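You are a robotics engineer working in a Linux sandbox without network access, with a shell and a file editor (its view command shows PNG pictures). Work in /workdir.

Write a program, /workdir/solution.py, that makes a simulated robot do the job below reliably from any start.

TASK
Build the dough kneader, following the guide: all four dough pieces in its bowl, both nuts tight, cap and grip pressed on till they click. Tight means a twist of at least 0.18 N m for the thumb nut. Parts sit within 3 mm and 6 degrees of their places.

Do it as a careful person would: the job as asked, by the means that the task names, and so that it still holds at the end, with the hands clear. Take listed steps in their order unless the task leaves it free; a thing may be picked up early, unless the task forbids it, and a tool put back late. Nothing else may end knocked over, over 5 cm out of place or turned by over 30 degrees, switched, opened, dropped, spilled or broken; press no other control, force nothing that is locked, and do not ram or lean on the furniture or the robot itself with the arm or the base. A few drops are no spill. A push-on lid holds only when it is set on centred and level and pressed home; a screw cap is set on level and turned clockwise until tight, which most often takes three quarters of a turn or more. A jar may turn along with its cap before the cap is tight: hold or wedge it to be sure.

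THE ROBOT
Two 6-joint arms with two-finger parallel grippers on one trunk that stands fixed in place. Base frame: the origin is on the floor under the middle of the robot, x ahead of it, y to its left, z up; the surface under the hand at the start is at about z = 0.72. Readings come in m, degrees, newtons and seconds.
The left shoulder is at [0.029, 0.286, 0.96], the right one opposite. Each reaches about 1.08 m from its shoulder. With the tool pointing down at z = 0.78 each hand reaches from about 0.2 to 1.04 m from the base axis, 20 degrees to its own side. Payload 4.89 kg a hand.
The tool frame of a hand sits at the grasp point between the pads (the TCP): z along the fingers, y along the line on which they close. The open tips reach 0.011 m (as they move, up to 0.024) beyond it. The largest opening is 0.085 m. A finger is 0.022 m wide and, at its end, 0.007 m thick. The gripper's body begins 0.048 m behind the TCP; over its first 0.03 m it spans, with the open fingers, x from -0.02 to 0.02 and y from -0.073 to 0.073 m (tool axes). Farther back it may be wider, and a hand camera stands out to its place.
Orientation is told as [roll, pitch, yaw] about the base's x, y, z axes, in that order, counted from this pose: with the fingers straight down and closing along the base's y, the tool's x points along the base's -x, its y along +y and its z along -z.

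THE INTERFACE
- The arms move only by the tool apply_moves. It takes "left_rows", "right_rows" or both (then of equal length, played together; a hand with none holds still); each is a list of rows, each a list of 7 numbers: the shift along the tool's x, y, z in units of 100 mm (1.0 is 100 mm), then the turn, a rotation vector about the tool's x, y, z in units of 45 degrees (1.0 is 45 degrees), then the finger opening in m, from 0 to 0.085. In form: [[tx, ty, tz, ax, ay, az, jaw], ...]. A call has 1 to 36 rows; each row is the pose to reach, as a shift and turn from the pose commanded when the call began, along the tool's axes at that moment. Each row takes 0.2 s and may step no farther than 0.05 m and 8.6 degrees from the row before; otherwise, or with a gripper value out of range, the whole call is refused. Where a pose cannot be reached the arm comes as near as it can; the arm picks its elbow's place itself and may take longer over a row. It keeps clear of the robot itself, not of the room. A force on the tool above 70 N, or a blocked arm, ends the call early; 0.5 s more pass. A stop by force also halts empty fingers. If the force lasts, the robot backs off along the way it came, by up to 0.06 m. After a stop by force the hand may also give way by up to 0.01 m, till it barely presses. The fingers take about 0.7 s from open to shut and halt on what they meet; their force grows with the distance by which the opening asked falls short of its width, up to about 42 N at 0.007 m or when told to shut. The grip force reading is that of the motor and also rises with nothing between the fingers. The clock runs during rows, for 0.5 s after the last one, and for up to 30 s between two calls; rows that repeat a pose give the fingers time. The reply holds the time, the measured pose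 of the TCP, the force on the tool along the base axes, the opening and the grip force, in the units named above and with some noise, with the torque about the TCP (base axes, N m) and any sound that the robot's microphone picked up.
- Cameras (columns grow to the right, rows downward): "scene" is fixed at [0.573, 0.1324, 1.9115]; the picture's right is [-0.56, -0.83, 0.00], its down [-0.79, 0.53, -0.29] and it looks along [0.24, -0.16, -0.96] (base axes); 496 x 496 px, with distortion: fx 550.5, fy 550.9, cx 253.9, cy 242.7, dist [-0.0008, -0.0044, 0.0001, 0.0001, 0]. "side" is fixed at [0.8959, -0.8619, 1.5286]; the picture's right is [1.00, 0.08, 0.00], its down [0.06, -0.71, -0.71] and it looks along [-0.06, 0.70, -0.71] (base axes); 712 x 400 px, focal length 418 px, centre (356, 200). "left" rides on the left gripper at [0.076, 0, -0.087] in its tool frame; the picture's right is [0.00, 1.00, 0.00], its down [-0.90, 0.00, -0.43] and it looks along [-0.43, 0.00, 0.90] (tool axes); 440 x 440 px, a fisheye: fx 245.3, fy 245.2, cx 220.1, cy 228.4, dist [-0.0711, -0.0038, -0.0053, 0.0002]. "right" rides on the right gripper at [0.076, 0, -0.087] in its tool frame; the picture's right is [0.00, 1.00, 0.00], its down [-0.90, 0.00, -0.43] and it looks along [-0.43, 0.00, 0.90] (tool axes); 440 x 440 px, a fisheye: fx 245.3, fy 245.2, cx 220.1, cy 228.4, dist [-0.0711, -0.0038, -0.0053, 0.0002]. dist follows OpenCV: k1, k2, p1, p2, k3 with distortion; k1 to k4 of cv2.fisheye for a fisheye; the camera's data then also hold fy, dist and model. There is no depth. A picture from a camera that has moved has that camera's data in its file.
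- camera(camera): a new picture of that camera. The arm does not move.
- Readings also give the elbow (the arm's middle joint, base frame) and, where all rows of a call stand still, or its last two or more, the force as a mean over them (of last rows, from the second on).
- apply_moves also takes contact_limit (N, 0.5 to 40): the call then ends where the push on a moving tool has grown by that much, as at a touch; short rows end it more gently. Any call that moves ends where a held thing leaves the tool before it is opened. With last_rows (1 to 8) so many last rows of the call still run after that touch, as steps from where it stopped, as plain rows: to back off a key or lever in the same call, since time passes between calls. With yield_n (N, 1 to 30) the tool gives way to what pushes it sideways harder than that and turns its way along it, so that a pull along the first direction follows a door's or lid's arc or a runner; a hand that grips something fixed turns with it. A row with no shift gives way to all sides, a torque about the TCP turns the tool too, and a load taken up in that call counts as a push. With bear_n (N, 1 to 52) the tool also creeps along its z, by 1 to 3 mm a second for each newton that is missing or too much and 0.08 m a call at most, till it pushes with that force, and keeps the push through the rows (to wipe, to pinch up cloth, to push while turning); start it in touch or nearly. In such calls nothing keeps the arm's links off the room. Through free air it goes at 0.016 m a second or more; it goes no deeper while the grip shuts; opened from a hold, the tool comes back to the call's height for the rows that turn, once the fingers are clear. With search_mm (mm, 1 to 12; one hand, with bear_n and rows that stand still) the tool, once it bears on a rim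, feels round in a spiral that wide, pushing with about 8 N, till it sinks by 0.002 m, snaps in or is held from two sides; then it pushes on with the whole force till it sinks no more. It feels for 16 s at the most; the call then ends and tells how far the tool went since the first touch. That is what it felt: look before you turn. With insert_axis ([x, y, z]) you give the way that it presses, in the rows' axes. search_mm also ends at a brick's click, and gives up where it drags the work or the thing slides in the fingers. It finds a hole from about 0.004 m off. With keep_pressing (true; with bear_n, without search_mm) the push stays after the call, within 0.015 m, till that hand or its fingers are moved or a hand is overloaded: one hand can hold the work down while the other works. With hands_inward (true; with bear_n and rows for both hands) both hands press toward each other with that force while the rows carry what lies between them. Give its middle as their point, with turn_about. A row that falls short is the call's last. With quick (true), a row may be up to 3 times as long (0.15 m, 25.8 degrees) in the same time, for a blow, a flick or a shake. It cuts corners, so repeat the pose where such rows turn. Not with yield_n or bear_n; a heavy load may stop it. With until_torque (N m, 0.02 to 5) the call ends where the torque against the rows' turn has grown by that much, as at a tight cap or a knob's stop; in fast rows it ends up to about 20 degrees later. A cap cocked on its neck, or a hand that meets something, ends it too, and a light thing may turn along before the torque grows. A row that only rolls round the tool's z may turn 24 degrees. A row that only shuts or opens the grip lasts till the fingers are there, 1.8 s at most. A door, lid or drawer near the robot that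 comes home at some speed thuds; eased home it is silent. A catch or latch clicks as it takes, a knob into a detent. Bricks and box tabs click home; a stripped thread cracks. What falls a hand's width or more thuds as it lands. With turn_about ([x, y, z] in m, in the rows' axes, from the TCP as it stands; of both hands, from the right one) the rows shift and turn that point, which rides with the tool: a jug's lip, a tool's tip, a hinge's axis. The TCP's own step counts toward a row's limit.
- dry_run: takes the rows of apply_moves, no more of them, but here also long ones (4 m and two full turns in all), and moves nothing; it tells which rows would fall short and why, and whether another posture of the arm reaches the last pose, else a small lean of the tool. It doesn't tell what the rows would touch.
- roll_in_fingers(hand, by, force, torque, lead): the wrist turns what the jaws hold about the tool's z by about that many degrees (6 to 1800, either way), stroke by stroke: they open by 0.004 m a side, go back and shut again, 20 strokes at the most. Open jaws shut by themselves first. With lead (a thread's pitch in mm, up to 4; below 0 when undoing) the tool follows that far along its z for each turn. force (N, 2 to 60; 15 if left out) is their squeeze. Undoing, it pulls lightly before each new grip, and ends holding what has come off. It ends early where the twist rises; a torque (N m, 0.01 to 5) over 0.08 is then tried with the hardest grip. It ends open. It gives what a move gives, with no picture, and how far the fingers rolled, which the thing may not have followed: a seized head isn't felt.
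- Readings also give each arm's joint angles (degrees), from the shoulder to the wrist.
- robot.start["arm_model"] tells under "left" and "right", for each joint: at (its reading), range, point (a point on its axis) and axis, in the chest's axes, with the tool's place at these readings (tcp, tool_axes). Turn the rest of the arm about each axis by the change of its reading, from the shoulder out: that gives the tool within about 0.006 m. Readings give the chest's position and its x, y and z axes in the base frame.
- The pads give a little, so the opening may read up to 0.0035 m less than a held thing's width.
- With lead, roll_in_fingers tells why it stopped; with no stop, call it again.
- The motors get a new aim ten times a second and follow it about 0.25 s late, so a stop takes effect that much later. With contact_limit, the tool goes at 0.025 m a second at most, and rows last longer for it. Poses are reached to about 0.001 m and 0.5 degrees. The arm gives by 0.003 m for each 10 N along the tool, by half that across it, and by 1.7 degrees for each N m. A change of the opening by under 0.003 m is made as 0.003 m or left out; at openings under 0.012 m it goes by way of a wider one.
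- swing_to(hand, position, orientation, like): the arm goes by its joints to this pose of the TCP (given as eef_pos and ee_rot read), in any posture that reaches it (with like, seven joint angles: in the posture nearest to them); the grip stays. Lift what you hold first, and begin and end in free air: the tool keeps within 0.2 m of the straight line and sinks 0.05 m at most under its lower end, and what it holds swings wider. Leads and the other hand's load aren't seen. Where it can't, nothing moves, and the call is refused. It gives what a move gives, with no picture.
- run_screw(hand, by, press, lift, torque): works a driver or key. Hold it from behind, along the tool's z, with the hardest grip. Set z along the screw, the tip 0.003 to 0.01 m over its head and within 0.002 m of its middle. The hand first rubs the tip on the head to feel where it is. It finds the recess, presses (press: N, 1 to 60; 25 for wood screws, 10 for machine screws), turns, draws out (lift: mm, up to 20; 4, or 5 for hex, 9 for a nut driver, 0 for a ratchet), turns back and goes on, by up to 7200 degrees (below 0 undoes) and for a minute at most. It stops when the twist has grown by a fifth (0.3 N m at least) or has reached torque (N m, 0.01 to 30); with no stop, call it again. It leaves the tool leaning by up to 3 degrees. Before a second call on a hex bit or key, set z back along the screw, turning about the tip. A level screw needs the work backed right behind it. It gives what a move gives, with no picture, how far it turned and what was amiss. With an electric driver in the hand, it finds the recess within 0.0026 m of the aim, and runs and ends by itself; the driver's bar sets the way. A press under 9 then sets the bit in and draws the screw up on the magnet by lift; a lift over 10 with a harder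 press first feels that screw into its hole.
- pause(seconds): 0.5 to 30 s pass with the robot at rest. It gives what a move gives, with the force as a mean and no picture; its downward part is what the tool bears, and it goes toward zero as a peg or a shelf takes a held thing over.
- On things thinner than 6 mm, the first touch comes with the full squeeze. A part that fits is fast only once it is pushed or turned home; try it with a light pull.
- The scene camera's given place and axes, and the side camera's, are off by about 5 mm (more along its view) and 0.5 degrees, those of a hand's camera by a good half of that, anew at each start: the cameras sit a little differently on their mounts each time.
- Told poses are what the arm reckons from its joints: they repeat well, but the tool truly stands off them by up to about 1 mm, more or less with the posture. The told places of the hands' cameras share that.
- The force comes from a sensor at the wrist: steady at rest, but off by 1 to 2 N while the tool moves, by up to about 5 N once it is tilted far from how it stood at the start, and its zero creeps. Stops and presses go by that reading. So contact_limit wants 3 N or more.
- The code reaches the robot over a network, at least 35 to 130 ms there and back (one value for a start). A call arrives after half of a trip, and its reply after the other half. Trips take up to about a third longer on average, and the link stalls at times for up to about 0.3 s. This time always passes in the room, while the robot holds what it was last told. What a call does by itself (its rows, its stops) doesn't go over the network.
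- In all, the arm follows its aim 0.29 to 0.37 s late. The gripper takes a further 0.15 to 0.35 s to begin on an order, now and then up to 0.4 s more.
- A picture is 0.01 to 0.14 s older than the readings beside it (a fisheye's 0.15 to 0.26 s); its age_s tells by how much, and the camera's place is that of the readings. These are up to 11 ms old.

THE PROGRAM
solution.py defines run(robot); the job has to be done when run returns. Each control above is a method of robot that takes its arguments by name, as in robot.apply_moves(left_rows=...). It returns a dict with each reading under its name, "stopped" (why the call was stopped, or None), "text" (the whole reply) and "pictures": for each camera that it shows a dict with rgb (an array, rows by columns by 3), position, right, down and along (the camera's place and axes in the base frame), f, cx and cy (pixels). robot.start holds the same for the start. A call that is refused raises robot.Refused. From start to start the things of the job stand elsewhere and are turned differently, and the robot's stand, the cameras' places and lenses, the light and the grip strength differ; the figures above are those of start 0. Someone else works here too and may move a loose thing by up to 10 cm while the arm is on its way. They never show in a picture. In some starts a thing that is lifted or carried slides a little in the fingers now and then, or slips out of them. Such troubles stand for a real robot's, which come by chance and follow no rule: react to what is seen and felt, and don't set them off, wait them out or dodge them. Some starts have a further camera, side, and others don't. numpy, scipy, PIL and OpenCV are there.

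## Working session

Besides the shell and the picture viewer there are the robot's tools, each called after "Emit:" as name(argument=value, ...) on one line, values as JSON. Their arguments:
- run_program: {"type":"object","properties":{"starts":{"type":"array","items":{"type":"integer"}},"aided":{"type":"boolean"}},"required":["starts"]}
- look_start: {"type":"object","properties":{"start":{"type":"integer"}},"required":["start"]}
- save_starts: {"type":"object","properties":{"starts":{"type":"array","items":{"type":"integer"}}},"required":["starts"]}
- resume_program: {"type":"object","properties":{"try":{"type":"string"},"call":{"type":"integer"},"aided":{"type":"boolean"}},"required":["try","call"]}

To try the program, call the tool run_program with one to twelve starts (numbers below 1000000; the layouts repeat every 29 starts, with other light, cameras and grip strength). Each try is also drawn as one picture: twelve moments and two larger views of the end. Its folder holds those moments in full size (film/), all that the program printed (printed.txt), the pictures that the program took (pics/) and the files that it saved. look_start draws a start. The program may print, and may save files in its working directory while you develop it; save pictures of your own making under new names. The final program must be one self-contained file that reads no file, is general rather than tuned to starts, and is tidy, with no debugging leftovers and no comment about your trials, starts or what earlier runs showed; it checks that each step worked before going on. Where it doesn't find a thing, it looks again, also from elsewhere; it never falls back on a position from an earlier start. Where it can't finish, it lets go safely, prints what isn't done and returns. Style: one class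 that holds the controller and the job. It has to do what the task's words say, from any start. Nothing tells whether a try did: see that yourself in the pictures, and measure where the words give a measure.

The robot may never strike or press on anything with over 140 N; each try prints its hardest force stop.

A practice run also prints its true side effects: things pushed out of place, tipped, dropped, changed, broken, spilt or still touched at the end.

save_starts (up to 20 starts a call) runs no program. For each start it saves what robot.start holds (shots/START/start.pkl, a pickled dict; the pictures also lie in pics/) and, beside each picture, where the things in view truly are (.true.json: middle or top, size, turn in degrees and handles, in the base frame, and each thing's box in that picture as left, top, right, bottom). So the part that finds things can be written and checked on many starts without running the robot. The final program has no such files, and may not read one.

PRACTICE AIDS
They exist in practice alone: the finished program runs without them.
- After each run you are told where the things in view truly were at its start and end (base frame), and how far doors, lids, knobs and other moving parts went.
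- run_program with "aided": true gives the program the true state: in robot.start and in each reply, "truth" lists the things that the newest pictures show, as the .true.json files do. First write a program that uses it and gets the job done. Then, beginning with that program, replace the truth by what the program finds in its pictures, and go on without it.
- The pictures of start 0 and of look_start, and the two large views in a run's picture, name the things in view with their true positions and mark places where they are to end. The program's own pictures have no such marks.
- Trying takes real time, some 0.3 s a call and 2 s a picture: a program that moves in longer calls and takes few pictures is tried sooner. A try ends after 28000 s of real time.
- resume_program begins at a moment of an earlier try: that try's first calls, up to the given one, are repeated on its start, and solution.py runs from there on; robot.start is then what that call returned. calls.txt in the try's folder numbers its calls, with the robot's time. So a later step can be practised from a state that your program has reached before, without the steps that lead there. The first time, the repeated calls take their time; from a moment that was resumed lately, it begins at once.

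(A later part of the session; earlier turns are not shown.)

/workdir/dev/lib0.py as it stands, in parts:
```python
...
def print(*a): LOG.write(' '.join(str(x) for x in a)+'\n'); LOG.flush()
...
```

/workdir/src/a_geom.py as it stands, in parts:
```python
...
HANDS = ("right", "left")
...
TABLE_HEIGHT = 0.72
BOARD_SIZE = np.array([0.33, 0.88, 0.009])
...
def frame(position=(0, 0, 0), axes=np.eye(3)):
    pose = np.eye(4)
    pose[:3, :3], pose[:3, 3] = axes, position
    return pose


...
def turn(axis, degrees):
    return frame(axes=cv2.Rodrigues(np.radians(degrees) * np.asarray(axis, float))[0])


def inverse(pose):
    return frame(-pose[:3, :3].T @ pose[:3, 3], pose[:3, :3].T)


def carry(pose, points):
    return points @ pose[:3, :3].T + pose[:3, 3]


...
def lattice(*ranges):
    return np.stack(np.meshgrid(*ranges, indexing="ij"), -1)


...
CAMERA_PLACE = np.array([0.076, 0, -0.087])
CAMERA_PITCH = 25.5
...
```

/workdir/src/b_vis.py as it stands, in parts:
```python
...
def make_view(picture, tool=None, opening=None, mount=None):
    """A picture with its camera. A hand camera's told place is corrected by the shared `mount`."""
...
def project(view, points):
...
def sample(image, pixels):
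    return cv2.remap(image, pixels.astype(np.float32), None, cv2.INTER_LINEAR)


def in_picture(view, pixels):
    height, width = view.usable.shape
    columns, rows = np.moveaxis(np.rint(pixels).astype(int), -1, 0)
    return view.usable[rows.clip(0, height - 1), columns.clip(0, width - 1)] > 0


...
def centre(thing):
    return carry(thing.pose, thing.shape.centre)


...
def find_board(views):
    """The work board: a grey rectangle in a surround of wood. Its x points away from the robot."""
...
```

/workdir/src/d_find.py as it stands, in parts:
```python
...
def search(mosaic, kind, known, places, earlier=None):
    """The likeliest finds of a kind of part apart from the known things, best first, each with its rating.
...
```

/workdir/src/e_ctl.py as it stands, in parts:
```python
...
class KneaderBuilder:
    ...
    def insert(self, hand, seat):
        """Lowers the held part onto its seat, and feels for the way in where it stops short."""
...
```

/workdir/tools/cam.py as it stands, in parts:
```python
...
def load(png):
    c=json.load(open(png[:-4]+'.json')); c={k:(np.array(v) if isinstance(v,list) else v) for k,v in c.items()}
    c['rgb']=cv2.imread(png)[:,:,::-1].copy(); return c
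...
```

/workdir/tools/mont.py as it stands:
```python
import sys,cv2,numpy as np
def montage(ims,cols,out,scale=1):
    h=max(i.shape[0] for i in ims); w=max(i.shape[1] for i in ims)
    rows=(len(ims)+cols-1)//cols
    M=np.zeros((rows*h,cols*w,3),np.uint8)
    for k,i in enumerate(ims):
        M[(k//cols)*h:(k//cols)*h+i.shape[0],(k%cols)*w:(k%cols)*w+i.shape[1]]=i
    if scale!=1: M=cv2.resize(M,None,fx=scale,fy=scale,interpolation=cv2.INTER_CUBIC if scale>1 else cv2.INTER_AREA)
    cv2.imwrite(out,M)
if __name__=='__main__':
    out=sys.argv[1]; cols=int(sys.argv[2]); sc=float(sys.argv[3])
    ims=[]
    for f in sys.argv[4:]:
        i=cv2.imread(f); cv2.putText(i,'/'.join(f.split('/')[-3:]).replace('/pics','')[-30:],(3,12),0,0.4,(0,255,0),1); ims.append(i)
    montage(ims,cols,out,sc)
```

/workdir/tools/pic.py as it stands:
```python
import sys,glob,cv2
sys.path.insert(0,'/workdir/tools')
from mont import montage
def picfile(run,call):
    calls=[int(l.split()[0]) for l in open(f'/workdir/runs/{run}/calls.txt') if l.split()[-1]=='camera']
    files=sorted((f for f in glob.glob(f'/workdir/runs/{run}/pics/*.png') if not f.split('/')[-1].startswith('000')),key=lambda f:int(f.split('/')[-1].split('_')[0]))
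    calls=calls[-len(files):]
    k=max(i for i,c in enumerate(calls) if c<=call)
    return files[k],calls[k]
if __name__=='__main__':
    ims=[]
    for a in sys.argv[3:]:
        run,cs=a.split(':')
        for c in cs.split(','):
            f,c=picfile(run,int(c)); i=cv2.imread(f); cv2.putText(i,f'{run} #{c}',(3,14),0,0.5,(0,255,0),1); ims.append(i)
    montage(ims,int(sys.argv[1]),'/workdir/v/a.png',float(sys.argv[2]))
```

```bash
cd /workdir && cat src/d_find.py
```

```text
# ---------------------------------------------------------------- finding parts

BASES = ("base", "base with bowl", "base with bar")
# How each part may rest (turns about its x and then its y), and after how many degrees it looks the same.
RESTS = {
    **dict.fromkeys(BASES, [(0, 0, 180)]),
    "bowl": [(0, 0, 0)], "dough": [(0, 0, 0)], "bar": [(0, 0, 180), (90, 0, 180)],
    "paddle": [(0, 0, 180), (96, 0, 360)],
    "crank": [(0, 0, 360), (90, 0, 360), (-90, 0, 360), (180, -16, 360), (0, -90, 360)],
    "nut": [(0, 0, 0), (180, 0, 0), (90, 0, 360), (48, 0, 360)],
    "bush": [(0, 0, 0), (180, 0, 0), (90, 0, 360), (60, 0, 360)],
    "cap": [(0, 0, 0), (180, 0, 0), (90, 0, 360)],
    "grip": [(0, 0, 0), (180, 0, 0), (86, 0, 360)],
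}
# The logarithms of brightness, red to green and green to blue against the board, and how much they vary.
COLOURS = {
    **dict.fromkeys((*BASES, "bar"), ((-0.25, 0.85, 0), (0.5, 0.35, 0.2))),
    "bowl": ((0, 0, 0), (0.6, 0.2, 0.2)), "paddle": ((0.05, 0.03, 0), (0.5, 0.15, 0.15)),
    "crank": ((0.2, 0, -0.05), (0.5, 0.12, 0.15)), "dough": ((0.35, 0.02, 0), (0.25, 0.1, 0.15)),
    "nut": ((-1.05, 0.02, -0.07), (0.35, 0.12, 0.15)), "bush": ((-0.4, 0.23, 0.95), (0.6, 0.15, 0.35)),
    "cap": ((-0.35, 0.95, 0), (0.4, 0.3, 0.2)), "grip": ((0, 0.23, 0.33), (0.35, 0.15, 0.16)),
}
DOUGH_TINT = np.array([0.06, 0.05])
ROUND = ("bowl", "nut", "bush", "cap", "grip")
LAYER = 4 * MM


def resting(kind, about_x, about_y, yaw):
    """The part's pose at rest on a floor at z = 0, with its middle over the origin."""
    axes = turn(Z, yaw) @ turn(Y, about_y) @ turn(X, about_x)
    middle = carry(axes, SHAPES[kind].centre)
    return shift(-middle[0], -middle[1], -carry(axes, SHAPES[kind].points)[:, 2].min()) @ axes


@functools.cache
def rest_poses(kind):
    step = min(np.degrees(6 * MM / SHAPES[kind].radius), 20)
    return [resting(kind, about_x, about_y, yaw) for about_x, about_y, period in RESTS[kind]
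            for yaw in np.linspace(0, period, int(period / step) or 1, endpoint=False)]


def settled(thing, placed):
    """The thing's pose, upright where it stands nearly so on the floor, and a round one with its x level."""
    pose = thing.pose
    if thing.kind == "dough" or (not placed and thing.shape.radius < 0.03 and lean(pose) < 4):
        pose = aligned(pose, Z)
    if thing.kind in ROUND and 4 < lean(pose) < 176:
        pose = pose @ turn(Z, heading(pose[2, :2]) - 90)
    return frame(centre(thing) - carry(pose, thing.shape.centre)) @ pose


def board_colour(board, view):
    points = carry(board.pose, lattice(*(np.linspace(-0.45, 0.45, 40) * size for size in BOARD_SIZE[:2]), [BOARD_SIZE[2]])[:, :, 0])
    pixels = project(view, points)
    colours = sample(view.image, pixels)[in_picture(view, pixels)] + 3
    colours = colours[colours[:, 0] < 1.4 * colours[:, 2]]
    return np.median(colours, 0) if len(colours) > 20 else np.array([150, 150, 140], np.float32)


def make_mosaic(board, views, low, high):
    """The views laid over a window of the map, from which colours and edges at any height are read."""
    first, last = map_cells(np.array(low)), map_cells(np.array(high))
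    window = np.s_[first[0]:last[0] + 1, first[1]:last[1] + 1]
    floor = cv2.GaussianBlur(FLOOR, (0, 0), 4)[window]
    mosaic = SimpleNamespace(board=board, views=views, window=window, layers={},
                             floor=np.dstack([map_points()[window], floor]))
    total, weights = np.zeros((*floor.shape, 3)), np.full(floor.shape, 1e-6)
    for view in views:
        colour, weight = laid_flat(mosaic, view, 12 * MM)
        total, weights = total + weight[..., None] * (colour + 3) / board_colour(board, view), weights + weight
    red, green, blue = np.moveaxis(np.log(total / weights[..., None] + 0.01), -1, 0)
    mosaic.colour = np.dstack([np.log((np.exp(red) + np.exp(green) + np.exp(blue)) / 3), red - green, green - blue])
    return mosaic


def laid_flat(mosaic, view, height):
    """The view's colours at this height over the mosaic's floor, and how well it sees each place."""
    rows, columns = mosaic.floor.shape[:2]
    coarse = cv2.resize(mosaic.floor, (columns // 3, rows // 3), interpolation=cv2.INTER_LINEAR)
    points = carry(mosaic.board.pose, coarse + height * Z)
    pixels = project(view, points)
    weight = in_picture(view, pixels) * np.clip(unit(camera_pose(view)[:3, 3] - points)[..., 2] - 0.55, 0, 0.3)
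    pixels, weight = (cv2.resize(grid.astype(np.float32), (columns, rows)) for grid in (pixels, weight))
    return sample(view.image, pixels), weight


def edge_field(image):
    """The image's edges, as cosine and sine of twice the direction across them, counted from its first index."""
    colour = cv2.log(cv2.GaussianBlur(image, (0, 0), 0.7) + 30)
    by_x, by_y = (cv2.Sobel(colour, -1, *order, scale=1 / 8) for order in ((0, 1), (1, 0)))
    xx, yy, xy = (cv2.transform(a * b, np.ones((1, 3))) for a, b in ((by_x, by_x), (by_y, by_y), (by_x, by_y)))
    return np.stack([xx - yy, 2 * xy]) / (xx + yy + 0.06 ** 2)


def edge_layer(mosaic, level):
    """The edge field on which the views agree at this level."""
    if level not in mosaic.layers:
        total, weights = np.zeros((2, *mosaic.floor.shape[:2]), np.float32), 0.05
        for view in mosaic.views:
            colour, weight = laid_flat(mosaic, view, level * LAYER)
            total, weights = total + weight * edge_field(colour), weights + weight
        mosaic.layers[level] = np.pad(total / weights, ((0, 0), (80, 80), (80, 80)))
    return mosaic.layers[level]


def edge_response(mosaic, kind, rest):
    """At each place of the mosaic, how well the edges suit the part resting so, on all of its sides."""
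    model = make_thing(kind, rest)
    shown = outline(model, 3.0 * Z)
    points, spans = carry(rest, model.shape.points[shown]), model.shape.spans[shown] @ rest[:3, :3].T
    order = np.argsort(np.arctan2(points[:, 1], points[:, 0]))
    lengths = np.cumsum((np.hypot(*spans.T[:2]) * (points[:, 2] < 0.09))[order])
    sectors = order[np.searchsorted(lengths, (np.arange(60) + 0.5) / 60 * lengths[-1])].reshape(6, -1)
    rows, columns = mosaic.floor.shape[:2]
    responses = np.zeros((len(sectors), rows, columns), np.float32)
    for picks, response in zip(sectors, responses):
        for point, span in zip(points[picks], spans[picks]):
            row, column = np.rint(point[:2] / CELL).astype(int) + 80
            layer = edge_layer(mosaic, round(point[2] / LAYER))[:, row:row + rows, column:column + columns]
            twice = 2 * np.arctan2(span[1], span[0])
            for channel, factor in zip(layer, (-np.cos(twice), -np.sin(twice))):
                cv2.scaleAdd(channel, factor / len(picks), response, response)
    return (responses.mean(0) + responses.min(0)) / 2


def without_ridges(response):
    """What stands out of a response on all sides, unlike the ridge that any long straight edge gives."""
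    ends = np.rint([10 * turn(Z, yaw)[:2, 0] for yaw in range(0, 180, 15)]).astype(int)
    lines = [cv2.line(np.zeros((21, 21), np.uint8), (10 - end).tolist(), (10 + end).tolist(), 1) for end in ends]
    return response - np.max([cv2.morphologyEx(response, cv2.MORPH_OPEN, line) for line in lines], 0).clip(0)


def colour_likeness(mosaic, kind):
    mean, spread = COLOURS[kind]
    likeness = np.exp(-0.5 * np.sum(((mosaic.colour - mean) / spread) ** 2, -1)).astype(np.float32)
    return cv2.GaussianBlur(likeness, (0, 0), min(0.25 * SHAPES[kind].radius / CELL, 8))


def best_fit(guesses, views, others, rough=(5, 3)):
    """The guess that fits best without sinking into the table: all get a rough fit, and the better ones a fine one."""
    def fitted(guess, widths):
        fit(guess, views, widths, others)
        if lowest(guess) < TABLE_HEIGHT - 7 * MM:
            guess.match, guess.score = 0.0, -np.inf
        return guess

    guesses = sorted((fitted(guess, rough) for guess in guesses), key=lambda guess: -guess.score)
    return max((fitted(guess, (2, 1)) for guess in guesses[:5]), key=lambda guess: guess.score)


def judged(find, board, views, others):
    """Dough is plain and pale. That counts for a faint outline, and a pattern or a tint within it counts against."""
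    if find.kind != "dough":
        return find
    within, samples = centre(find) + 0.7 * (carry(find.pose, find.shape.cloud[::7]) - centre(find)), []
    for view in views:
        pixels = project(view, within)
        shown = in_picture(view, pixels)
        for cover in others:
            shown &= ~hidden(cover, within, camera_pose(view)[:3, 3])
        tints = -np.diff(np.log((view.image + 3) / board_colour(board, view)))
        samples += list(sample(np.dstack([np.hypot(*edge_field(view.image)), tints]), pixels[None])[0][shown])
    if not samples:
        return find
    pattern, *tint = np.mean(samples, 0)
    return rated(find, find.match + 0.29 - pattern - np.linalg.norm(tint - DOUGH_TINT))


def poses_near(thing):
    """Other poses that a loose thing may have: slid along its axes, or tipped over. A long one keeps its direction."""
    rests = rest_poses(thing.kind) if len(RESTS[thing.kind]) > 1 else []
    if thing.shape.radius > 0.03:
        rests = [rest for rest in rests if abs(rest[:3, 0] @ thing.pose[:3, 0]) > 0.95]
    slides = [way * length * axis for axis, size in zip(thing.pose[:3, :3].T, np.ptp(thing.shape.points, axis=0))
              for length in np.arange(0.008, max(size / 4, 0.02), 0.008) for way in (-1, 1) if abs(axis[2]) < 0.5]
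    return [frame(flat(centre(thing)) + lowest(thing) * Z) @ rest for rest in rests] + [frame(slide) @ thing.pose for slide in slides]


def find_loose(thing, board, views, others):
    """The best fit of a loose thing near its pose. Only its pin and its hole tell the crank's ends and faces apart."""
    best = best_fit([make_thing(thing.kind, pose) for pose in (thing.pose, *poses_near(thing))], views, others)
    if thing.kind != "crank":
        return judged(best, board, views, others)
    middle = shift(CRANK_PIN_X / 2 * MM, 0, 7.05 * MM)
    turned = [best.pose @ middle @ turn(axis, 180) @ inverse(middle) for axis in (0 * X, X, Y, Z)]
    return best_fit([make_thing("crank", pose) for pose in turned], views, others, rough=(3,))


def find_slid(held, tool, views):
    """The held part as it has slid or swung between the pads, or None if it is seen just as well where it was."""
    twists, down = np.kron(np.eye(2), tool[:3, :3]), unit(tool[:3, [0, 2]] @ -tool[2, [0, 2]])

    def fitted(slide, widths, give):
        guess = make_thing(held.kind, frame(slide * MM * down) @ held.pose)
        fit(guess, views, (3, 2), freedom=twists[:, 1::2], give=(0.001, 0.01))
        return fit(guess, views, widths, freedom=twists[:, 0::2], give=give)

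    still = fitted(0, (2, 1), (0.0002, 0.003))
    slid = max((fitted(slide, (5, 3, 2, 1), (0.002, 0.1)) for slide in (0, 3, 6, 10)), key=lambda guess: guess.match)
    return slid if slid.match > max(still.match + 0.06, LEAST_MATCH) else None


def count_near(thing, places):
    return sum(np.linalg.norm(centre(thing) - place) < 0.015 for place in places)


def distinct(finds, gap):
    """The finds that keep this gap from all that are listed before them."""
    kept = []
    for find in finds:
        if all(np.linalg.norm(centre(find) - centre(better)) > gap for better in kept):
            kept.append(find)
    return kept


def find_near(mosaic, kind, known, responses, nearby):
    """The best fit of a part among the rests that suit these places of the mosaic, or None if no view shows them."""
    rests, responses, spots, guesses = rest_poses(kind), responses[:, nearby], mosaic.floor[nearby], []
    for k in np.argsort(-responses.max(1)):
        pose = mosaic.board.pose @ frame(spots[responses[k].argmax()]) @ rests[k]
        if len(guesses) < 12 and all(np.trace(pose[:3, :3].T @ other.pose[:3, :3]) < 2.85 for other in guesses):
            guesses.append(make_thing(kind, pose))
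    views = sorted((view for view in mosaic.views if in_sight(guesses[0], view)),
                   key=lambda view: np.linalg.norm(camera_pose(view)[:3, 3] - centre(guesses[0])))[:5]
    return judged(best_fit(guesses, views, known), mosaic.board, views, known) if views else None


def search(mosaic, kind, known, places, earlier=None):
    """The likeliest finds of a kind of part apart from the known things, best first, each with its rating.

    Given an earlier mosaic of the same window, edges that have come since then count for more.
    """
    responses = np.array([edge_response(mosaic, kind, rest).astype(np.float16) for rest in rest_poses(kind)])
    edges = fresh = without_ridges(responses.max(0).astype(np.float32))
    if earlier:
        stale = functools.reduce(np.maximum, (edge_response(earlier, kind, rest) for rest in rest_poses(kind)))
        fresh = edges - widened(without_ridges(stale), 4 * MM).clip(0)
    weight = 0.4 + colour_likeness(mosaic, kind)
    unseen = make_relief(mosaic.board, BARE_GROUND - FLOOR, known).near[mosaic.window] < 0.008
    finds = []
    for evidence in itertools.islice(itertools.cycle((fresh, edges, fresh)), places):
        peak = np.unravel_index((evidence * weight * unseen).argmax(), weight.shape)
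        apart = np.linalg.norm(mosaic.floor - mosaic.floor[peak], axis=-1)
        find = unseen[peak] and edges[peak] > 0 and find_near(mosaic, kind, known, responses, apart < 4 * CELL)
        if find and find.score > 0:
            find.rating = find.score * weight[peak] ** 2 * (0.3 + max(fresh[peak], 0) / edges[peak])
            finds.append(find)
        unseen &= apart > 0.022
    return distinct(sorted(finds, key=lambda find: -find.rating), 0.015)


def strange_edges(view, known, blur):
    """The view's edge field without the outlines of the known things."""
    strange = view.usable.copy()
    for thing in known:
        pixels = project(view, carry(thing.pose, thing.shape.points[outline(thing, camera_pose(view)[:3, 3], known)]))
        columns, rows = np.rint(pixels[in_picture(view, pixels)]).astype(int).T
        strange[rows, columns] = 0
    field = edge_field(view.image) * cv2.erode(strange, np.ones((5, 5), np.uint8))
    return [cv2.GaussianBlur(channel, (0, 0), blur) for channel in field]


def edge_votes(form, axes, places, view, field):
    """For many poses of a shape at once, how much of its outline lies on edges of the field."""
    picks = np.random.default_rng(0).permutation(len(form.points))[:600]
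    points, eyes = form.points[picks], np.einsum("ni,nij->nj", camera_pose(view)[:3, 3] - places, axes)
    first, second = (eyes @ faces[picks].T > dot(points, faces[picks]) for faces in (form.first, form.second))
    pose, point = np.nonzero((first != second) | (first & form.sharp[picks]))
    start, end = (project(view, places[pose] + np.einsum("nij,nj->ni", axes[pose], ends[point]))
                  for ends in (points, points + form.spans[picks]))
    across, down = (end - start).T
    columns, rows = np.rint(start).astype(int).clip(0, len(field[0]) - 1).T
    votes = field[0][rows, columns] * (across ** 2 - down ** 2) - field[1][rows, columns] * 2 * across * down
    return np.bincount(pose, votes / (np.hypot(across, down) + 1e-6), len(places))


def search_upon(thing, views, known, relief):
    """The best fit of a part that has fallen from its pose and come to rest on other things, at any slant.

    Random poses are dropped onto the relief, and those with the most votes climb toward more in ever smaller steps.
    """
    form, dice = thing.shape, np.random.default_rng()
    cloud = dice.permutation(form.cloud)[:200] - form.centre

    def scattered(axes, middles, turns, shifts):
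        axes = Rotation.from_rotvec(turns * dice.normal(size=middles.shape)).as_matrix() @ axes
        return axes, middles + shifts * dice.normal(size=middles.shape)

    def votes(axes, middles, fields):
        return sum(edge_votes(form, axes, middles - axes @ form.centre, *sight) for sight in zip(views, fields))

    fields, kept = [strange_edges(view, known, 3) for view in views], []
    for spread in itertools.product((0.1, 0.3, 0.7, 2), (0.03, 0.05, 0.08)):
        axes, middles = scattered(thing.pose[:3, :3], np.tile(centre(thing), (5000, 1)), *spread)
        local = carry(relief.to_board, middles[:, None] + cloud @ axes.transpose(0, 2, 1))
        below = relief.exact[map_cells(local)]
        middles[:, 2] -= np.min(local[..., 2] - below, 1)
        best = np.argsort(-votes(axes, middles, fields) * (below.max(1) > BOARD_SIZE[2] + MM))[:20]
        kept += zip(axes[best], middles[best])
    axes, middles = map(np.array, zip(*kept))
    for step in np.linspace(5, 1.5, 6):
        fields = [strange_edges(view, known, 0.6 * step) for view in views]
        steps = np.tile(np.arange(25) > 0, len(kept))[:, None] * step * MM
        axes, middles = scattered(axes.repeat(25, 0), middles.repeat(25, 0), steps / form.radius, steps)
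        tally = votes(axes, middles, fields).reshape(-1, 25)
        best = (25 * np.arange(len(kept)) + tally.argmax(1))[np.argsort(-tally.max(1))]
        axes, middles = axes[best], middles[best]
    guesses = [make_thing(thing.kind, frame(middle - turned @ form.centre, turned)) for turned, middle in zip(axes, middles)]
    return best_fit(distinct(guesses, 4 * MM)[:24], views, known)
```

```bash
cd /workdir && cat src/c_map.py | sed -n 1,40p; grep -n "def find_board" -B40 -A45 src/b_vis.py; python tools/pic.py 4 0.6 048_start323:4,9,13,17,23,28,32,36; cat tools/full.py; ls shots | wc -l
```

```text
# ---------------------------------------------------------------- the height map

CELL = 2 * MM
MAP_CORNER = np.array([-0.42, -0.76])
MAP_CELLS = (400, 760)
GUIDE_HALF_WIDTH, GUIDE_SLOPE, GUIDE_HEIGHT = 0.215, 1.7, 0.28
CLUTTER_GAP, CLUTTER_HEIGHT = 0.07, 0.12


def map_points():
    return lattice(*(corner + CELL * np.arange(n) for corner, n in zip(MAP_CORNER, MAP_CELLS)))


def map_cells(local):
    cells = np.rint((local[..., :2] - MAP_CORNER) / CELL).astype(int)
    return cells[..., 0].clip(0, MAP_CELLS[0] - 1), cells[..., 1].clip(0, MAP_CELLS[1] - 1)


def ground_heights():
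    """In the board's frame: the floor that parts rest on, scant and ample room for the guide, and room for clutter."""
    x, y = np.moveaxis(map_points(), -1, 0)
    floor = BOARD_SIZE[2] * ((abs(x) < BOARD_SIZE[0] / 2) & (abs(y) < BOARD_SIZE[1] / 2))
    guides = [np.clip((x - BOARD_SIZE[0] / 2 - less) * GUIDE_SLOPE, 0, GUIDE_HEIGHT) * (abs(y) < GUIDE_HALF_WIDTH - less)
              for less in (0.01, 0)]
    clutter = np.clip((abs(y) - BOARD_SIZE[1] / 2 - CLUTTER_GAP) * 2.5, 0, CLUTTER_HEIGHT)
    return np.maximum.accumulate([floor, *guides, clutter]).astype(np.float32)


FLOOR, TIGHT_GROUND, BARE_GROUND, WARY_GROUND = ground_heights()


def widened(heights, margin):
    size = 2 * round(margin / CELL) + 1
    return cv2.dilate(heights, cv2.getStructuringElement(cv2.MORPH_ELLIPSE, (size, size)))


def lowest(thing):
    return carry(thing.pose, thing.shape.points)[:, 2].min()
171-            found = [terms for sight in shown if (terms := edge_terms(*sight, width))]
172-            for terms in found:
173-                slopes = twist_slopes(terms, pivot)
174-                weighted = slopes.T * terms.support ** 2 * terms.lengths / width
175-                normal += weighted @ slopes
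176-                pull += weighted @ terms.offsets
177-            twist = freedom @ np.linalg.solve(freedom.T @ normal @ freedom, freedom.T @ pull)
178-            for member in group:
179-                member.pose = twisted(member.pose, twist, pivot)
180-            moved += twist
181-    thing.length = sum(terms.lengths.sum() for terms in found)
182-    return rated(thing, sum(terms.support @ terms.lengths for terms in found) / max(thing.length, 20))
183-
184-
185-def calibrate(thing, views, widths, others=()):
186-    """Fits a thing and the mount of the camera that took the views together. The board stays level on the table."""
187-    mount, moved = views[0].mount, np.zeros(6)
188-    stiffness = np.zeros((12, 12))
189-    stiffness[:6, :6], stiffness[6:, 6:] = np.diag(np.repeat([0.003, 0.03], 3) ** -2.0), mount.certainty
190-    if thing.kind == "board":
191-        stiffness[2:5, 2:5] = 1e14 * np.eye(3)
192-    for width in widths:
193-        shown = [outline(thing, camera_pose(view)[:3, 3], others) for view in views]
194-        for _ in range(2):
195-            pivot, normal, pull = centre(thing), stiffness.copy(), -stiffness[:, 6:] @ moved
196-            for view, indices in zip(views, shown):
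197-                terms, camera = edge_terms(thing, view, indices, width), camera_pose(view)
198-                if terms:
199-                    own = -twist_slopes(terms, camera[:3, 3]) @ np.kron(np.eye(2), camera[:3, :3])
200-                    slopes = np.hstack([twist_slopes(terms, pivot), own])
201-                    weighted = slopes.T * terms.support ** 2 * terms.lengths / width
202-                    normal += weighted @ slopes
203-                    pull += weighted @ terms.offsets
204-            twist = np.linalg.solve(normal, pull)
205-            thing.pose = twisted(thing.pose, twist[:6], pivot)
206-            mount.pose = mount.pose @ twisted(np.eye(4), twist[6:], np.zeros(3))
207-            moved += twist[6:]
208-    mount.certainty = np.linalg.inv(np.linalg.inv(normal)[6:, 6:])
209-
210-
211:def find_board(views):
212-    """The work board: a grey rectangle in a surround of wood. Its x points away from the robot."""
213-    cell = 0.01
214-    reach = np.arange(-1.3, 1.3, cell)
215-    points = lattice(reach, reach, [TABLE_HEIGHT])[:, :, 0]
216-    total, count = np.zeros((2, len(reach), len(reach)), np.float32)
217-    for view in views:
218-        pixels = project(view, points)
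219-        colour, seen = sample(cv2.blur(view.image, (3, 3)), pixels) + 5, in_picture(view, pixels)
220-        total += seen * np.clip((np.log(colour[..., 0] / colour[..., 2]) - 0.4) / 0.2, -1, 1)
221-        count += seen
222-    wooden = total / np.maximum(count, 1)
223-    depth, length = np.rint(BOARD_SIZE[:2] / cell).astype(int)
224-    ahead = (points[..., 0] > 0.4) & (points[..., 0] < 1.1) & (abs(points[..., 1]) < 0.5)
225-    choices = []
226-    for yaw in np.arange(-90, 90, 1.5):
227-        spun = carry(turn(Z, yaw), points)
228-        turned = sample(wooden, (spun[..., 1::-1] - reach[0]) / cell)
229-        core, inner, outer = (cv2.boxFilter(turned, -1, (length + k, depth + k), normalize=False) for k in (-8, 0, 8))
230-        score = np.where(ahead, (outer - inner) - (inner - core) - 0.2 * core, -np.inf)
231-        place = np.unravel_index(score.argmax(), score.shape)
232-        choices.append((score[place], frame(spun[place]) @ turn(Z, yaw)))
233-    board = make_thing("board", max(choices, key=lambda choice: choice[0])[1])
234-    return fit(board, views, (5, 3, 2), freedom=SLIDING)
import sys,pickle,json,glob,time,numpy as np,cv2
sys.path.insert(0,'/workdir/tools')
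from mont import montage
import os
src=''.join(open(f).read() for f in sorted(glob.glob('/workdir/src/*.py')))
name=f'fullsrc{os.getpid()}'
open(f'/tmp/{name}.py','w').write(src); sys.path.insert(0,'/tmp')
exec(f'from {name} import *')
M=sys.modules[name]
import atexit; atexit.register(lambda: os.remove(f'/tmp/{name}.py'))
def tool_of(r,h): return frame(r[h+'_eef_pos'],Rotation.from_euler('xyz',r[h+'_ee_rot'],degrees=True).as_matrix())@TOOL_DOWN
def draw(view,things,scale=2,box=None,others=True):
    im=cv2.resize(view.image.clip(0,255).astype(np.uint8)[:,:,::-1],None,fx=scale,fy=scale,interpolation=cv2.INTER_CUBIC)
    for t in things:
        sh=outline(t,camera_pose(view)[:3,3],[o for o in things if o is not t and o.kind!='board'] if others else ())
        if len(sh)==0: continue
        px=project(view,carry(t.pose,t.shape.points[sh])); px=px[in_picture(view,px)]
        for p in (px+.5)*scale-.5: 
            im[int(round(p[1])),int(round(p[0]))]=(0,255,0)
            if scale<=2: im[int(round(p[1]))+1,int(round(p[0]))]=(0,255,0)
    if box is not None:
        c=(project(view,box[0])*scale).astype(int); r=box[1]
        im=cv2.copyMakeBorder(im,r,r,r,r,0); c=np.clip(c,0,440*scale); im=im[c[1]:c[1]+2*r,c[0]:c[0]+2*r]
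    return im
29
```

View /workdir/v/a.png

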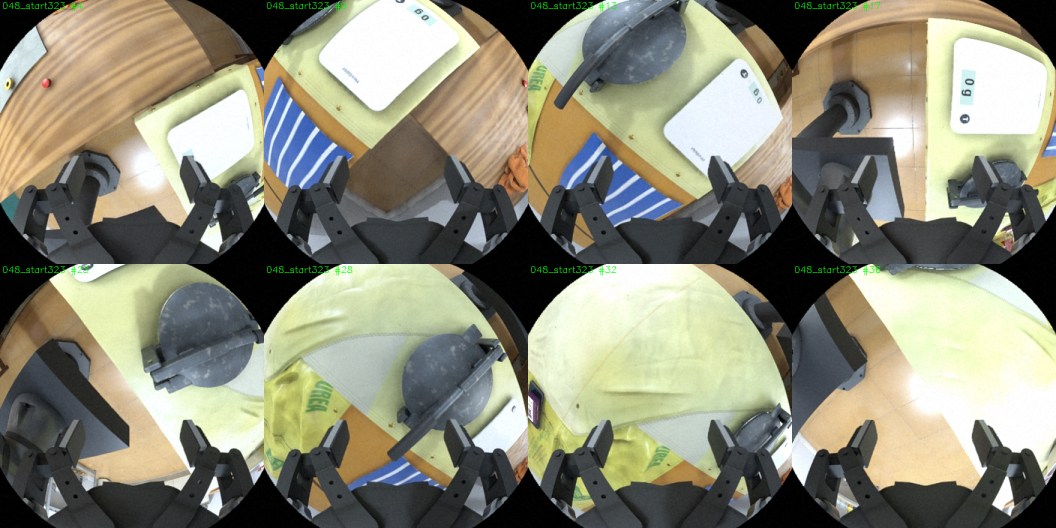

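```bash
cd /workdir && ls shots | tr '\n' ' '; ls shots/3 shots/3/pics; sed -n 1,170p src/b_vis.py | grep -n "def make_view" -A32; sed -n 151,170p src/b_vis.py; nproc; ls -d runs/*/pics/000_scene.png | wc -l
cat > /tmp/bd.py <<'EOF'
import sys; sys.path.insert(0,'/workdir/tools')
from full import *
import re
def start_views(d):
    out=[]
    for f in sorted(glob.glob(d+'/000_*.png')):
        name=f.split('_')[-1][:-4]
        p=json.load(open(f[:-3]+'json')); p['rgb']=np.ascontiguousarray(cv2.imread(f)[:,:,::-1])
        for k in ('position','right','down','along'): p[k]=np.array(p[k])
        if name in HANDS:
            cam=frame(p['position'],np.stack([p[k] for k in ('right','down','along')],1))
            a=np.radians(CAMERA_PITCH); rel=frame(CAMERA_PLACE,np.array([[0,1,0],[-np.cos(a),0,-np.sin(a)],[-np.sin(a),0,np.cos(a)]]).T)
            out.append(make_view(p,cam@inverse(rel),0.085))
        else: out.append(make_view(p))
    return out
TRUE={}
for d in glob.glob('/workdir/shots/*'):
    for f in glob.glob(d+'/**/*.true.json',recursive=True):
        J=json.load(open(f)); J=J if isinstance(J,list) else J.get('things',J)
        for t in J:
            if 'work board' in t['name']: TRUE[int(d.split('/')[-1])%29]=(np.array(t['centre']),t['yaw'])
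CASES={}
for d in sorted(glob.glob('/workdir/runs/*/pics')):
    if glob.glob(d+'/000_scene.png') and open(d[:-4]+'calls.txt').readline():
        CASES.setdefault(int(re.search(r'start(\d+)',d).group(1)),d)
for d in glob.glob('/workdir/shots/*'): CASES[int(d.split('/')[-1])]=d+'/pics'
if __name__=='__main__':
    print(len(TRUE),len(CASES)); print({k:(v[0].round(2).tolist(),v[1]) for k,v in sorted(TRUE.items())})
    t=time.time(); b=find_board(start_views(CASES[323])); print(centre(b),b.match,b.score,time.time()-t)
EOF
python /tmp/bd.py
```

```text
0 1 10 11 12 13 14 15 16 17 18 19 2 20 21 22 23 24 25 26 27 28 3 4 5 6 7 8 9 shots/3:
pics
start.pkl

shots/3/pics:
000_left.json
000_left.png
000_left.true.json
000_right.json
000_right.png
000_right.true.json
000_scene.json
000_scene.png
000_scene.true.json
000_side.json
000_side.png
000_side.true.json
15:def make_view(picture, tool=None, opening=None, mount=None):
16-    """A picture with its camera. A hand camera's told place is corrected by the shared `mount`."""
17-    told = frame(picture["position"], np.stack([picture[k] for k in ("right", "down", "along")], 1))
18-    rgb = np.asarray(picture["rgb"], np.uint8)
19-    view = SimpleNamespace(
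20-        told=told, mount=mount or make_mount(),
21-        image=cv2.GaussianBlur(rgb.astype(np.float32), (0, 0), 0.6),
22-        fisheye=picture.get("model") == "fisheye", dist=picture.get("dist", np.zeros(4)),
23-        focal=np.array([picture["f"], picture.get("fy", picture["f"])]),
24-        middle=np.array([picture["cx"], picture["cy"]]), usable=np.zeros(rgb.shape[:2], np.uint8))
25-    view.usable[3:-3, 3:-3] = 1
26-    if view.fisheye:
27-        pixels = lattice(np.arange(rgb.shape[0]), np.arange(rgb.shape[1]))[..., ::-1]
28-        view.usable[np.linalg.norm(pixels - view.middle, axis=-1) > 0.96 * picture["f"]] = 0
29-        gripper = np.concatenate([skin(piece, 1.5 * MM) for piece in finger_pieces(opening) + body_pieces()[:1]])
30-        columns, rows = project(view, carry(tool, gripper)).clip(0, len(rgb) - 1).astype(int).T
31-        view.usable[rows, columns] = 0
32-        view.usable = cv2.erode(view.usable, np.ones((9, 9), np.uint8))
33-    return view
34-
35-
36-def camera_pose(view):
37-    return view.told @ view.mount.pose
38-
39-
40-def project(view, points):
41-    camera = camera_pose(view)
42-    local = (points - camera[:3, 3]) @ camera[:3, :3]
43-    off_axis = np.hypot(local[..., 0], local[..., 1]) + 1e-12
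44-    if view.fisheye:
45-        spread, terms = np.arctan2(off_axis, local[..., 2]), view.dist[:4]
46-    else:
47-        spread, terms = np.minimum(off_axis / np.maximum(local[..., 2], 1e-6), 2), view.dist[:2]

def rated(thing, match):
    """The match is the share of the outline that is seen; the score also grows with the outline's length."""
    thing.match, thing.score = match, (match - 0.25) * thing.length
    return thing


def fit(thing, views, widths=(6, 3, 1.5, 1), others=(), freedom=np.eye(6), give=(0.01, 0.3), riders=()):
    """Moves the thing, and its riders with it, till the edges lie on those of the pictures, and rates the match.

    `freedom` holds, as columns, the twists that it may make; `give` is the shift (m) and the turn
    (radians) that are plausible from where it starts.
    """
    stiffness = np.diag(np.repeat(give, 3) ** -2.0) * 20
    group, moved = (thing, *riders), np.zeros(6)
    for width in widths:
        shown = [(member, view, outline(member, camera_pose(view)[:3, 3], (*others, *group)))
                 for member in group for view in views]
        for _ in range(2):
            pivot, normal, pull = centre(thing), stiffness.copy(), -stiffness @ moved
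2
54
0 81
{}
[-0.01765473 -0.79851965  0.7245    ] 0.5661241407429067 265.5393390709616 0.422130823135376
```

View /workdir/runs/048_start331/film.png

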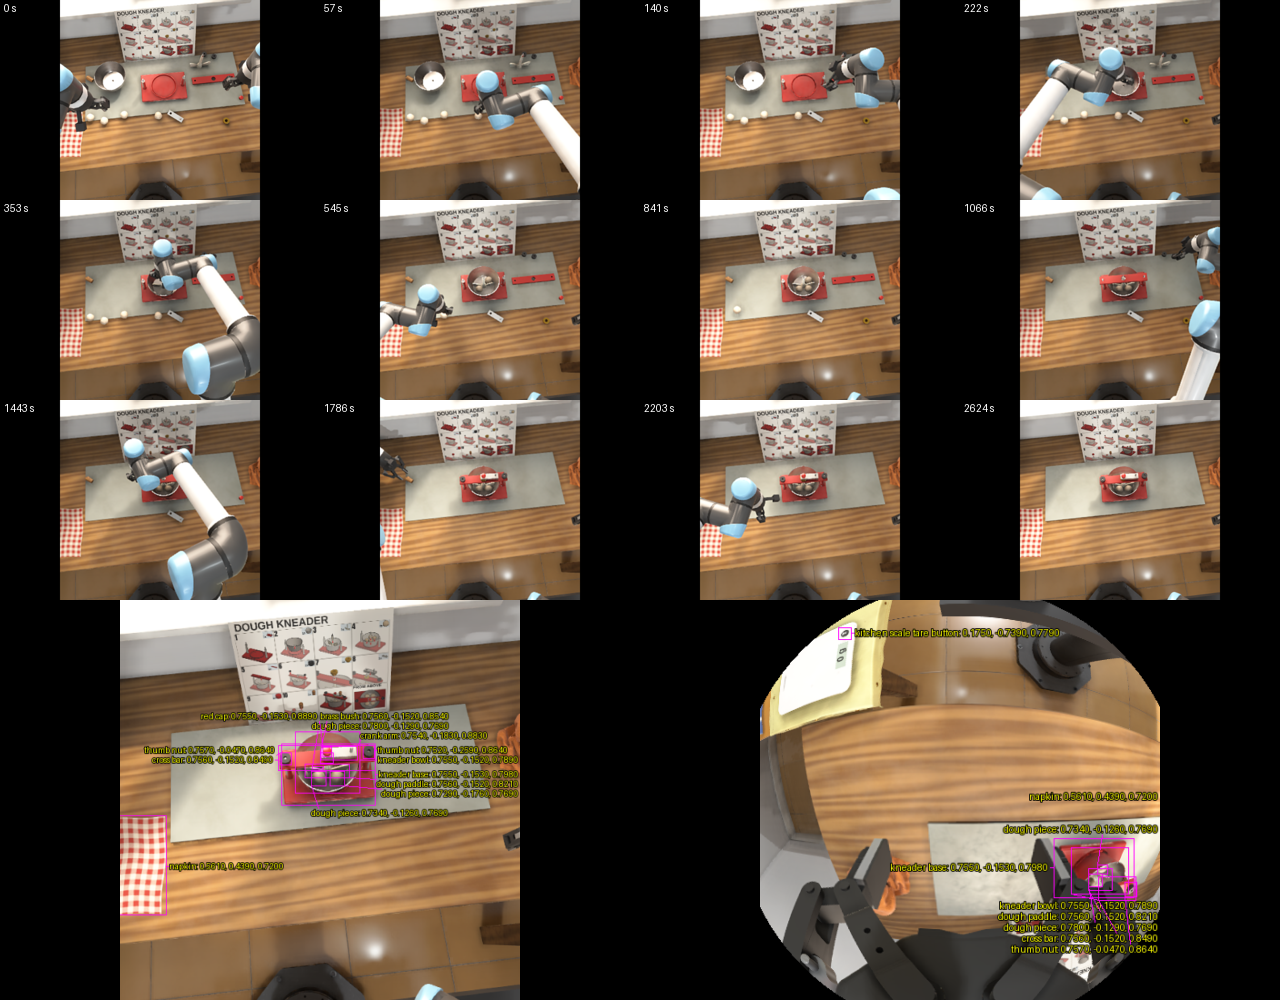

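```bash
cd /workdir && cat > /tmp/bd2.py <<'EOF'
import sys; sys.path.insert(0,'/tmp')
from bd import *
from multiprocessing import Pool
BASE={}
for d in glob.glob('/workdir/shots/*'):
    J=json.load(open(d+'/pics/000_scene.true.json'))
    if not isinstance(J,list): J=[v for v in J.values() if isinstance(v,list)][0]
    for f in glob.glob(d+'/pics/*.true.json'):
        J=json.load(open(f))
        if not isinstance(J,list): J=[v for v in J.values() if isinstance(v,list) and v and isinstance(v[0],dict)][0]
        for t in J:
            if t['name']=='kneader base': BASE[int(d.split('/')[-1])%29]=np.array(t.get('centre',t.get('middle')))
def one(s):
    views=start_views(CASES[s]); cell=0.01
    reach=np.arange(-1.3,1.3,cell); points=lattice(reach,reach,[TABLE_HEIGHT])[:,:,0]
    total,count,reds=np.zeros((3,len(reach),len(reach)),np.float32)
    for view in views:
        pixels=project(view,points)
        colour,seen=sample(cv2.blur(view.image,(3,3)),pixels)+5,in_picture(view,pixels)
        r,g,b=np.moveaxis(np.log(colour),-1,0)
        total+=seen*np.clip((r-b-0.4)/0.2,-1,1); count+=seen
        reds+=seen*np.clip((r-2*g+b-0.3)/0.2,0,1)
    wooden=total/np.maximum(count,1); red=reds/np.maximum(count,1)
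    depth,length=np.rint(BOARD_SIZE[:2]/cell).astype(int)
    ahead=(points[...,0]>0.4)&(points[...,0]<1.1)&(abs(points[...,1])<0.5)
    W=(0,1,2); near=[(-1e9,)]*3; far=[-1e9]*3
    for yaw in np.arange(-90,90,1.5):
        spun=carry(turn(Z,yaw),points); at=(spun[...,1::-1]-reach[0])/cell
        turned=sample(wooden,at); R=cv2.boxFilter(sample(red,at),-1,(length//2,depth+8),normalize=False)
        core,inner,outer=(cv2.boxFilter(turned,-1,(length+k,depth+k),normalize=False) for k in (-8,0,8))
        close=np.linalg.norm((spun-BASE[s%29])[...,:2],axis=-1)<0.3
        for i,w in enumerate(W):
            sc=np.where(ahead,(outer-inner)-(inner-core)-0.2*core+w*R,-1e9)
            a=np.where(close,sc,-1e9); p=np.unravel_index(a.argmax(),a.shape)
            near[i]=max(near[i],(a[p],*spun[p][:2],yaw)); far[i]=max(far[i],np.where(close,-1e9,sc).max())
    return s,near,far
if __name__=='__main__':
    print(len(BASE))
    with Pool(2) as P: R=P.map(one,sorted(CASES))
    for i in range(3):
        m=sorted((round(n[i][0]-f[i]),s) for s,n,f in R); print(i,m[:8],'median',m[len(m)//2])
        print('  shift vs w0',sorted(((round(1000*np.hypot(n[i][1]-n[0][1],n[i][2]-n[0][2])),n[i][3]-n[0][3],s) for s,n,f in R),reverse=True)[:6])
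EOF
timeout 400 python /tmp/bd2.py; grep -h "found base\|found bar\|found bowl" runs/*/log.txt | awk '{print $2,$3}' | sort | awk '{a[$1]=a[$1]" "$2} END{for(k in a) print k, substr(a[k],1,60)}'; grep -n "_MATCH =" -B1 -A1 src/*.py
```

```text
29
0 [(-74, 323), (106, 330), (214, 311), (273, 188), (281, 19), (300, 21), (385, 301), (408, 5)] median (591, 0)
  shift vs w0 [(0, np.float64(0.0), 376), (0, np.float64(0.0), 347), (0, np.float64(0.0), 333), (0, np.float64(0.0), 332), (0, np.float64(0.0), 331), (0, np.float64(0.0), 330)]
1 [(318, 323), (422, 330), (429, 311), (441, 188), (571, 318), (579, 14), (602, 19), (603, 306)] median (887, 181)
  shift vs w0 [(10, np.float64(0.0), 327), (10, np.float64(0.0), 319), (10, np.float64(0.0), 12), (0, np.float64(0.0), 376), (0, np.float64(0.0), 347), (0, np.float64(0.0), 333)]
2 [(608, 188), (633, 311), (710, 323), (718, 318), (732, 14), (744, 330), (762, 306), (763, 174)] median (1140, 24)
  shift vs w0 [(10, np.float64(0.0), 332), (10, np.float64(0.0), 330), (10, np.float64(0.0), 327), (10, np.float64(0.0), 321), (10, np.float64(0.0), 319), (10, np.float64(0.0), 317)]
base  0.46 0.47 0.47 0.47 0.48 0.48 0.48 0.48 0.49 0.49 0.49 0.49
bowl  0.46 0.46 0.46 0.46 0.46 0.47 0.48 0.49 0.49 0.49 0.50 0.50
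bar  0.27 0.60 0.61 0.62 0.62 0.62 0.62 0.62 0.62 0.62 0.62 0.63
src/b_vis.py-4-
src/b_vis.py:5:FAINT_MATCH, LEAST_MATCH, SURE_MATCH = 0.3, 0.36, 0.42
src/b_vis.py-6-SLIDING = np.eye(6)[:, [0, 1, 5]]
```

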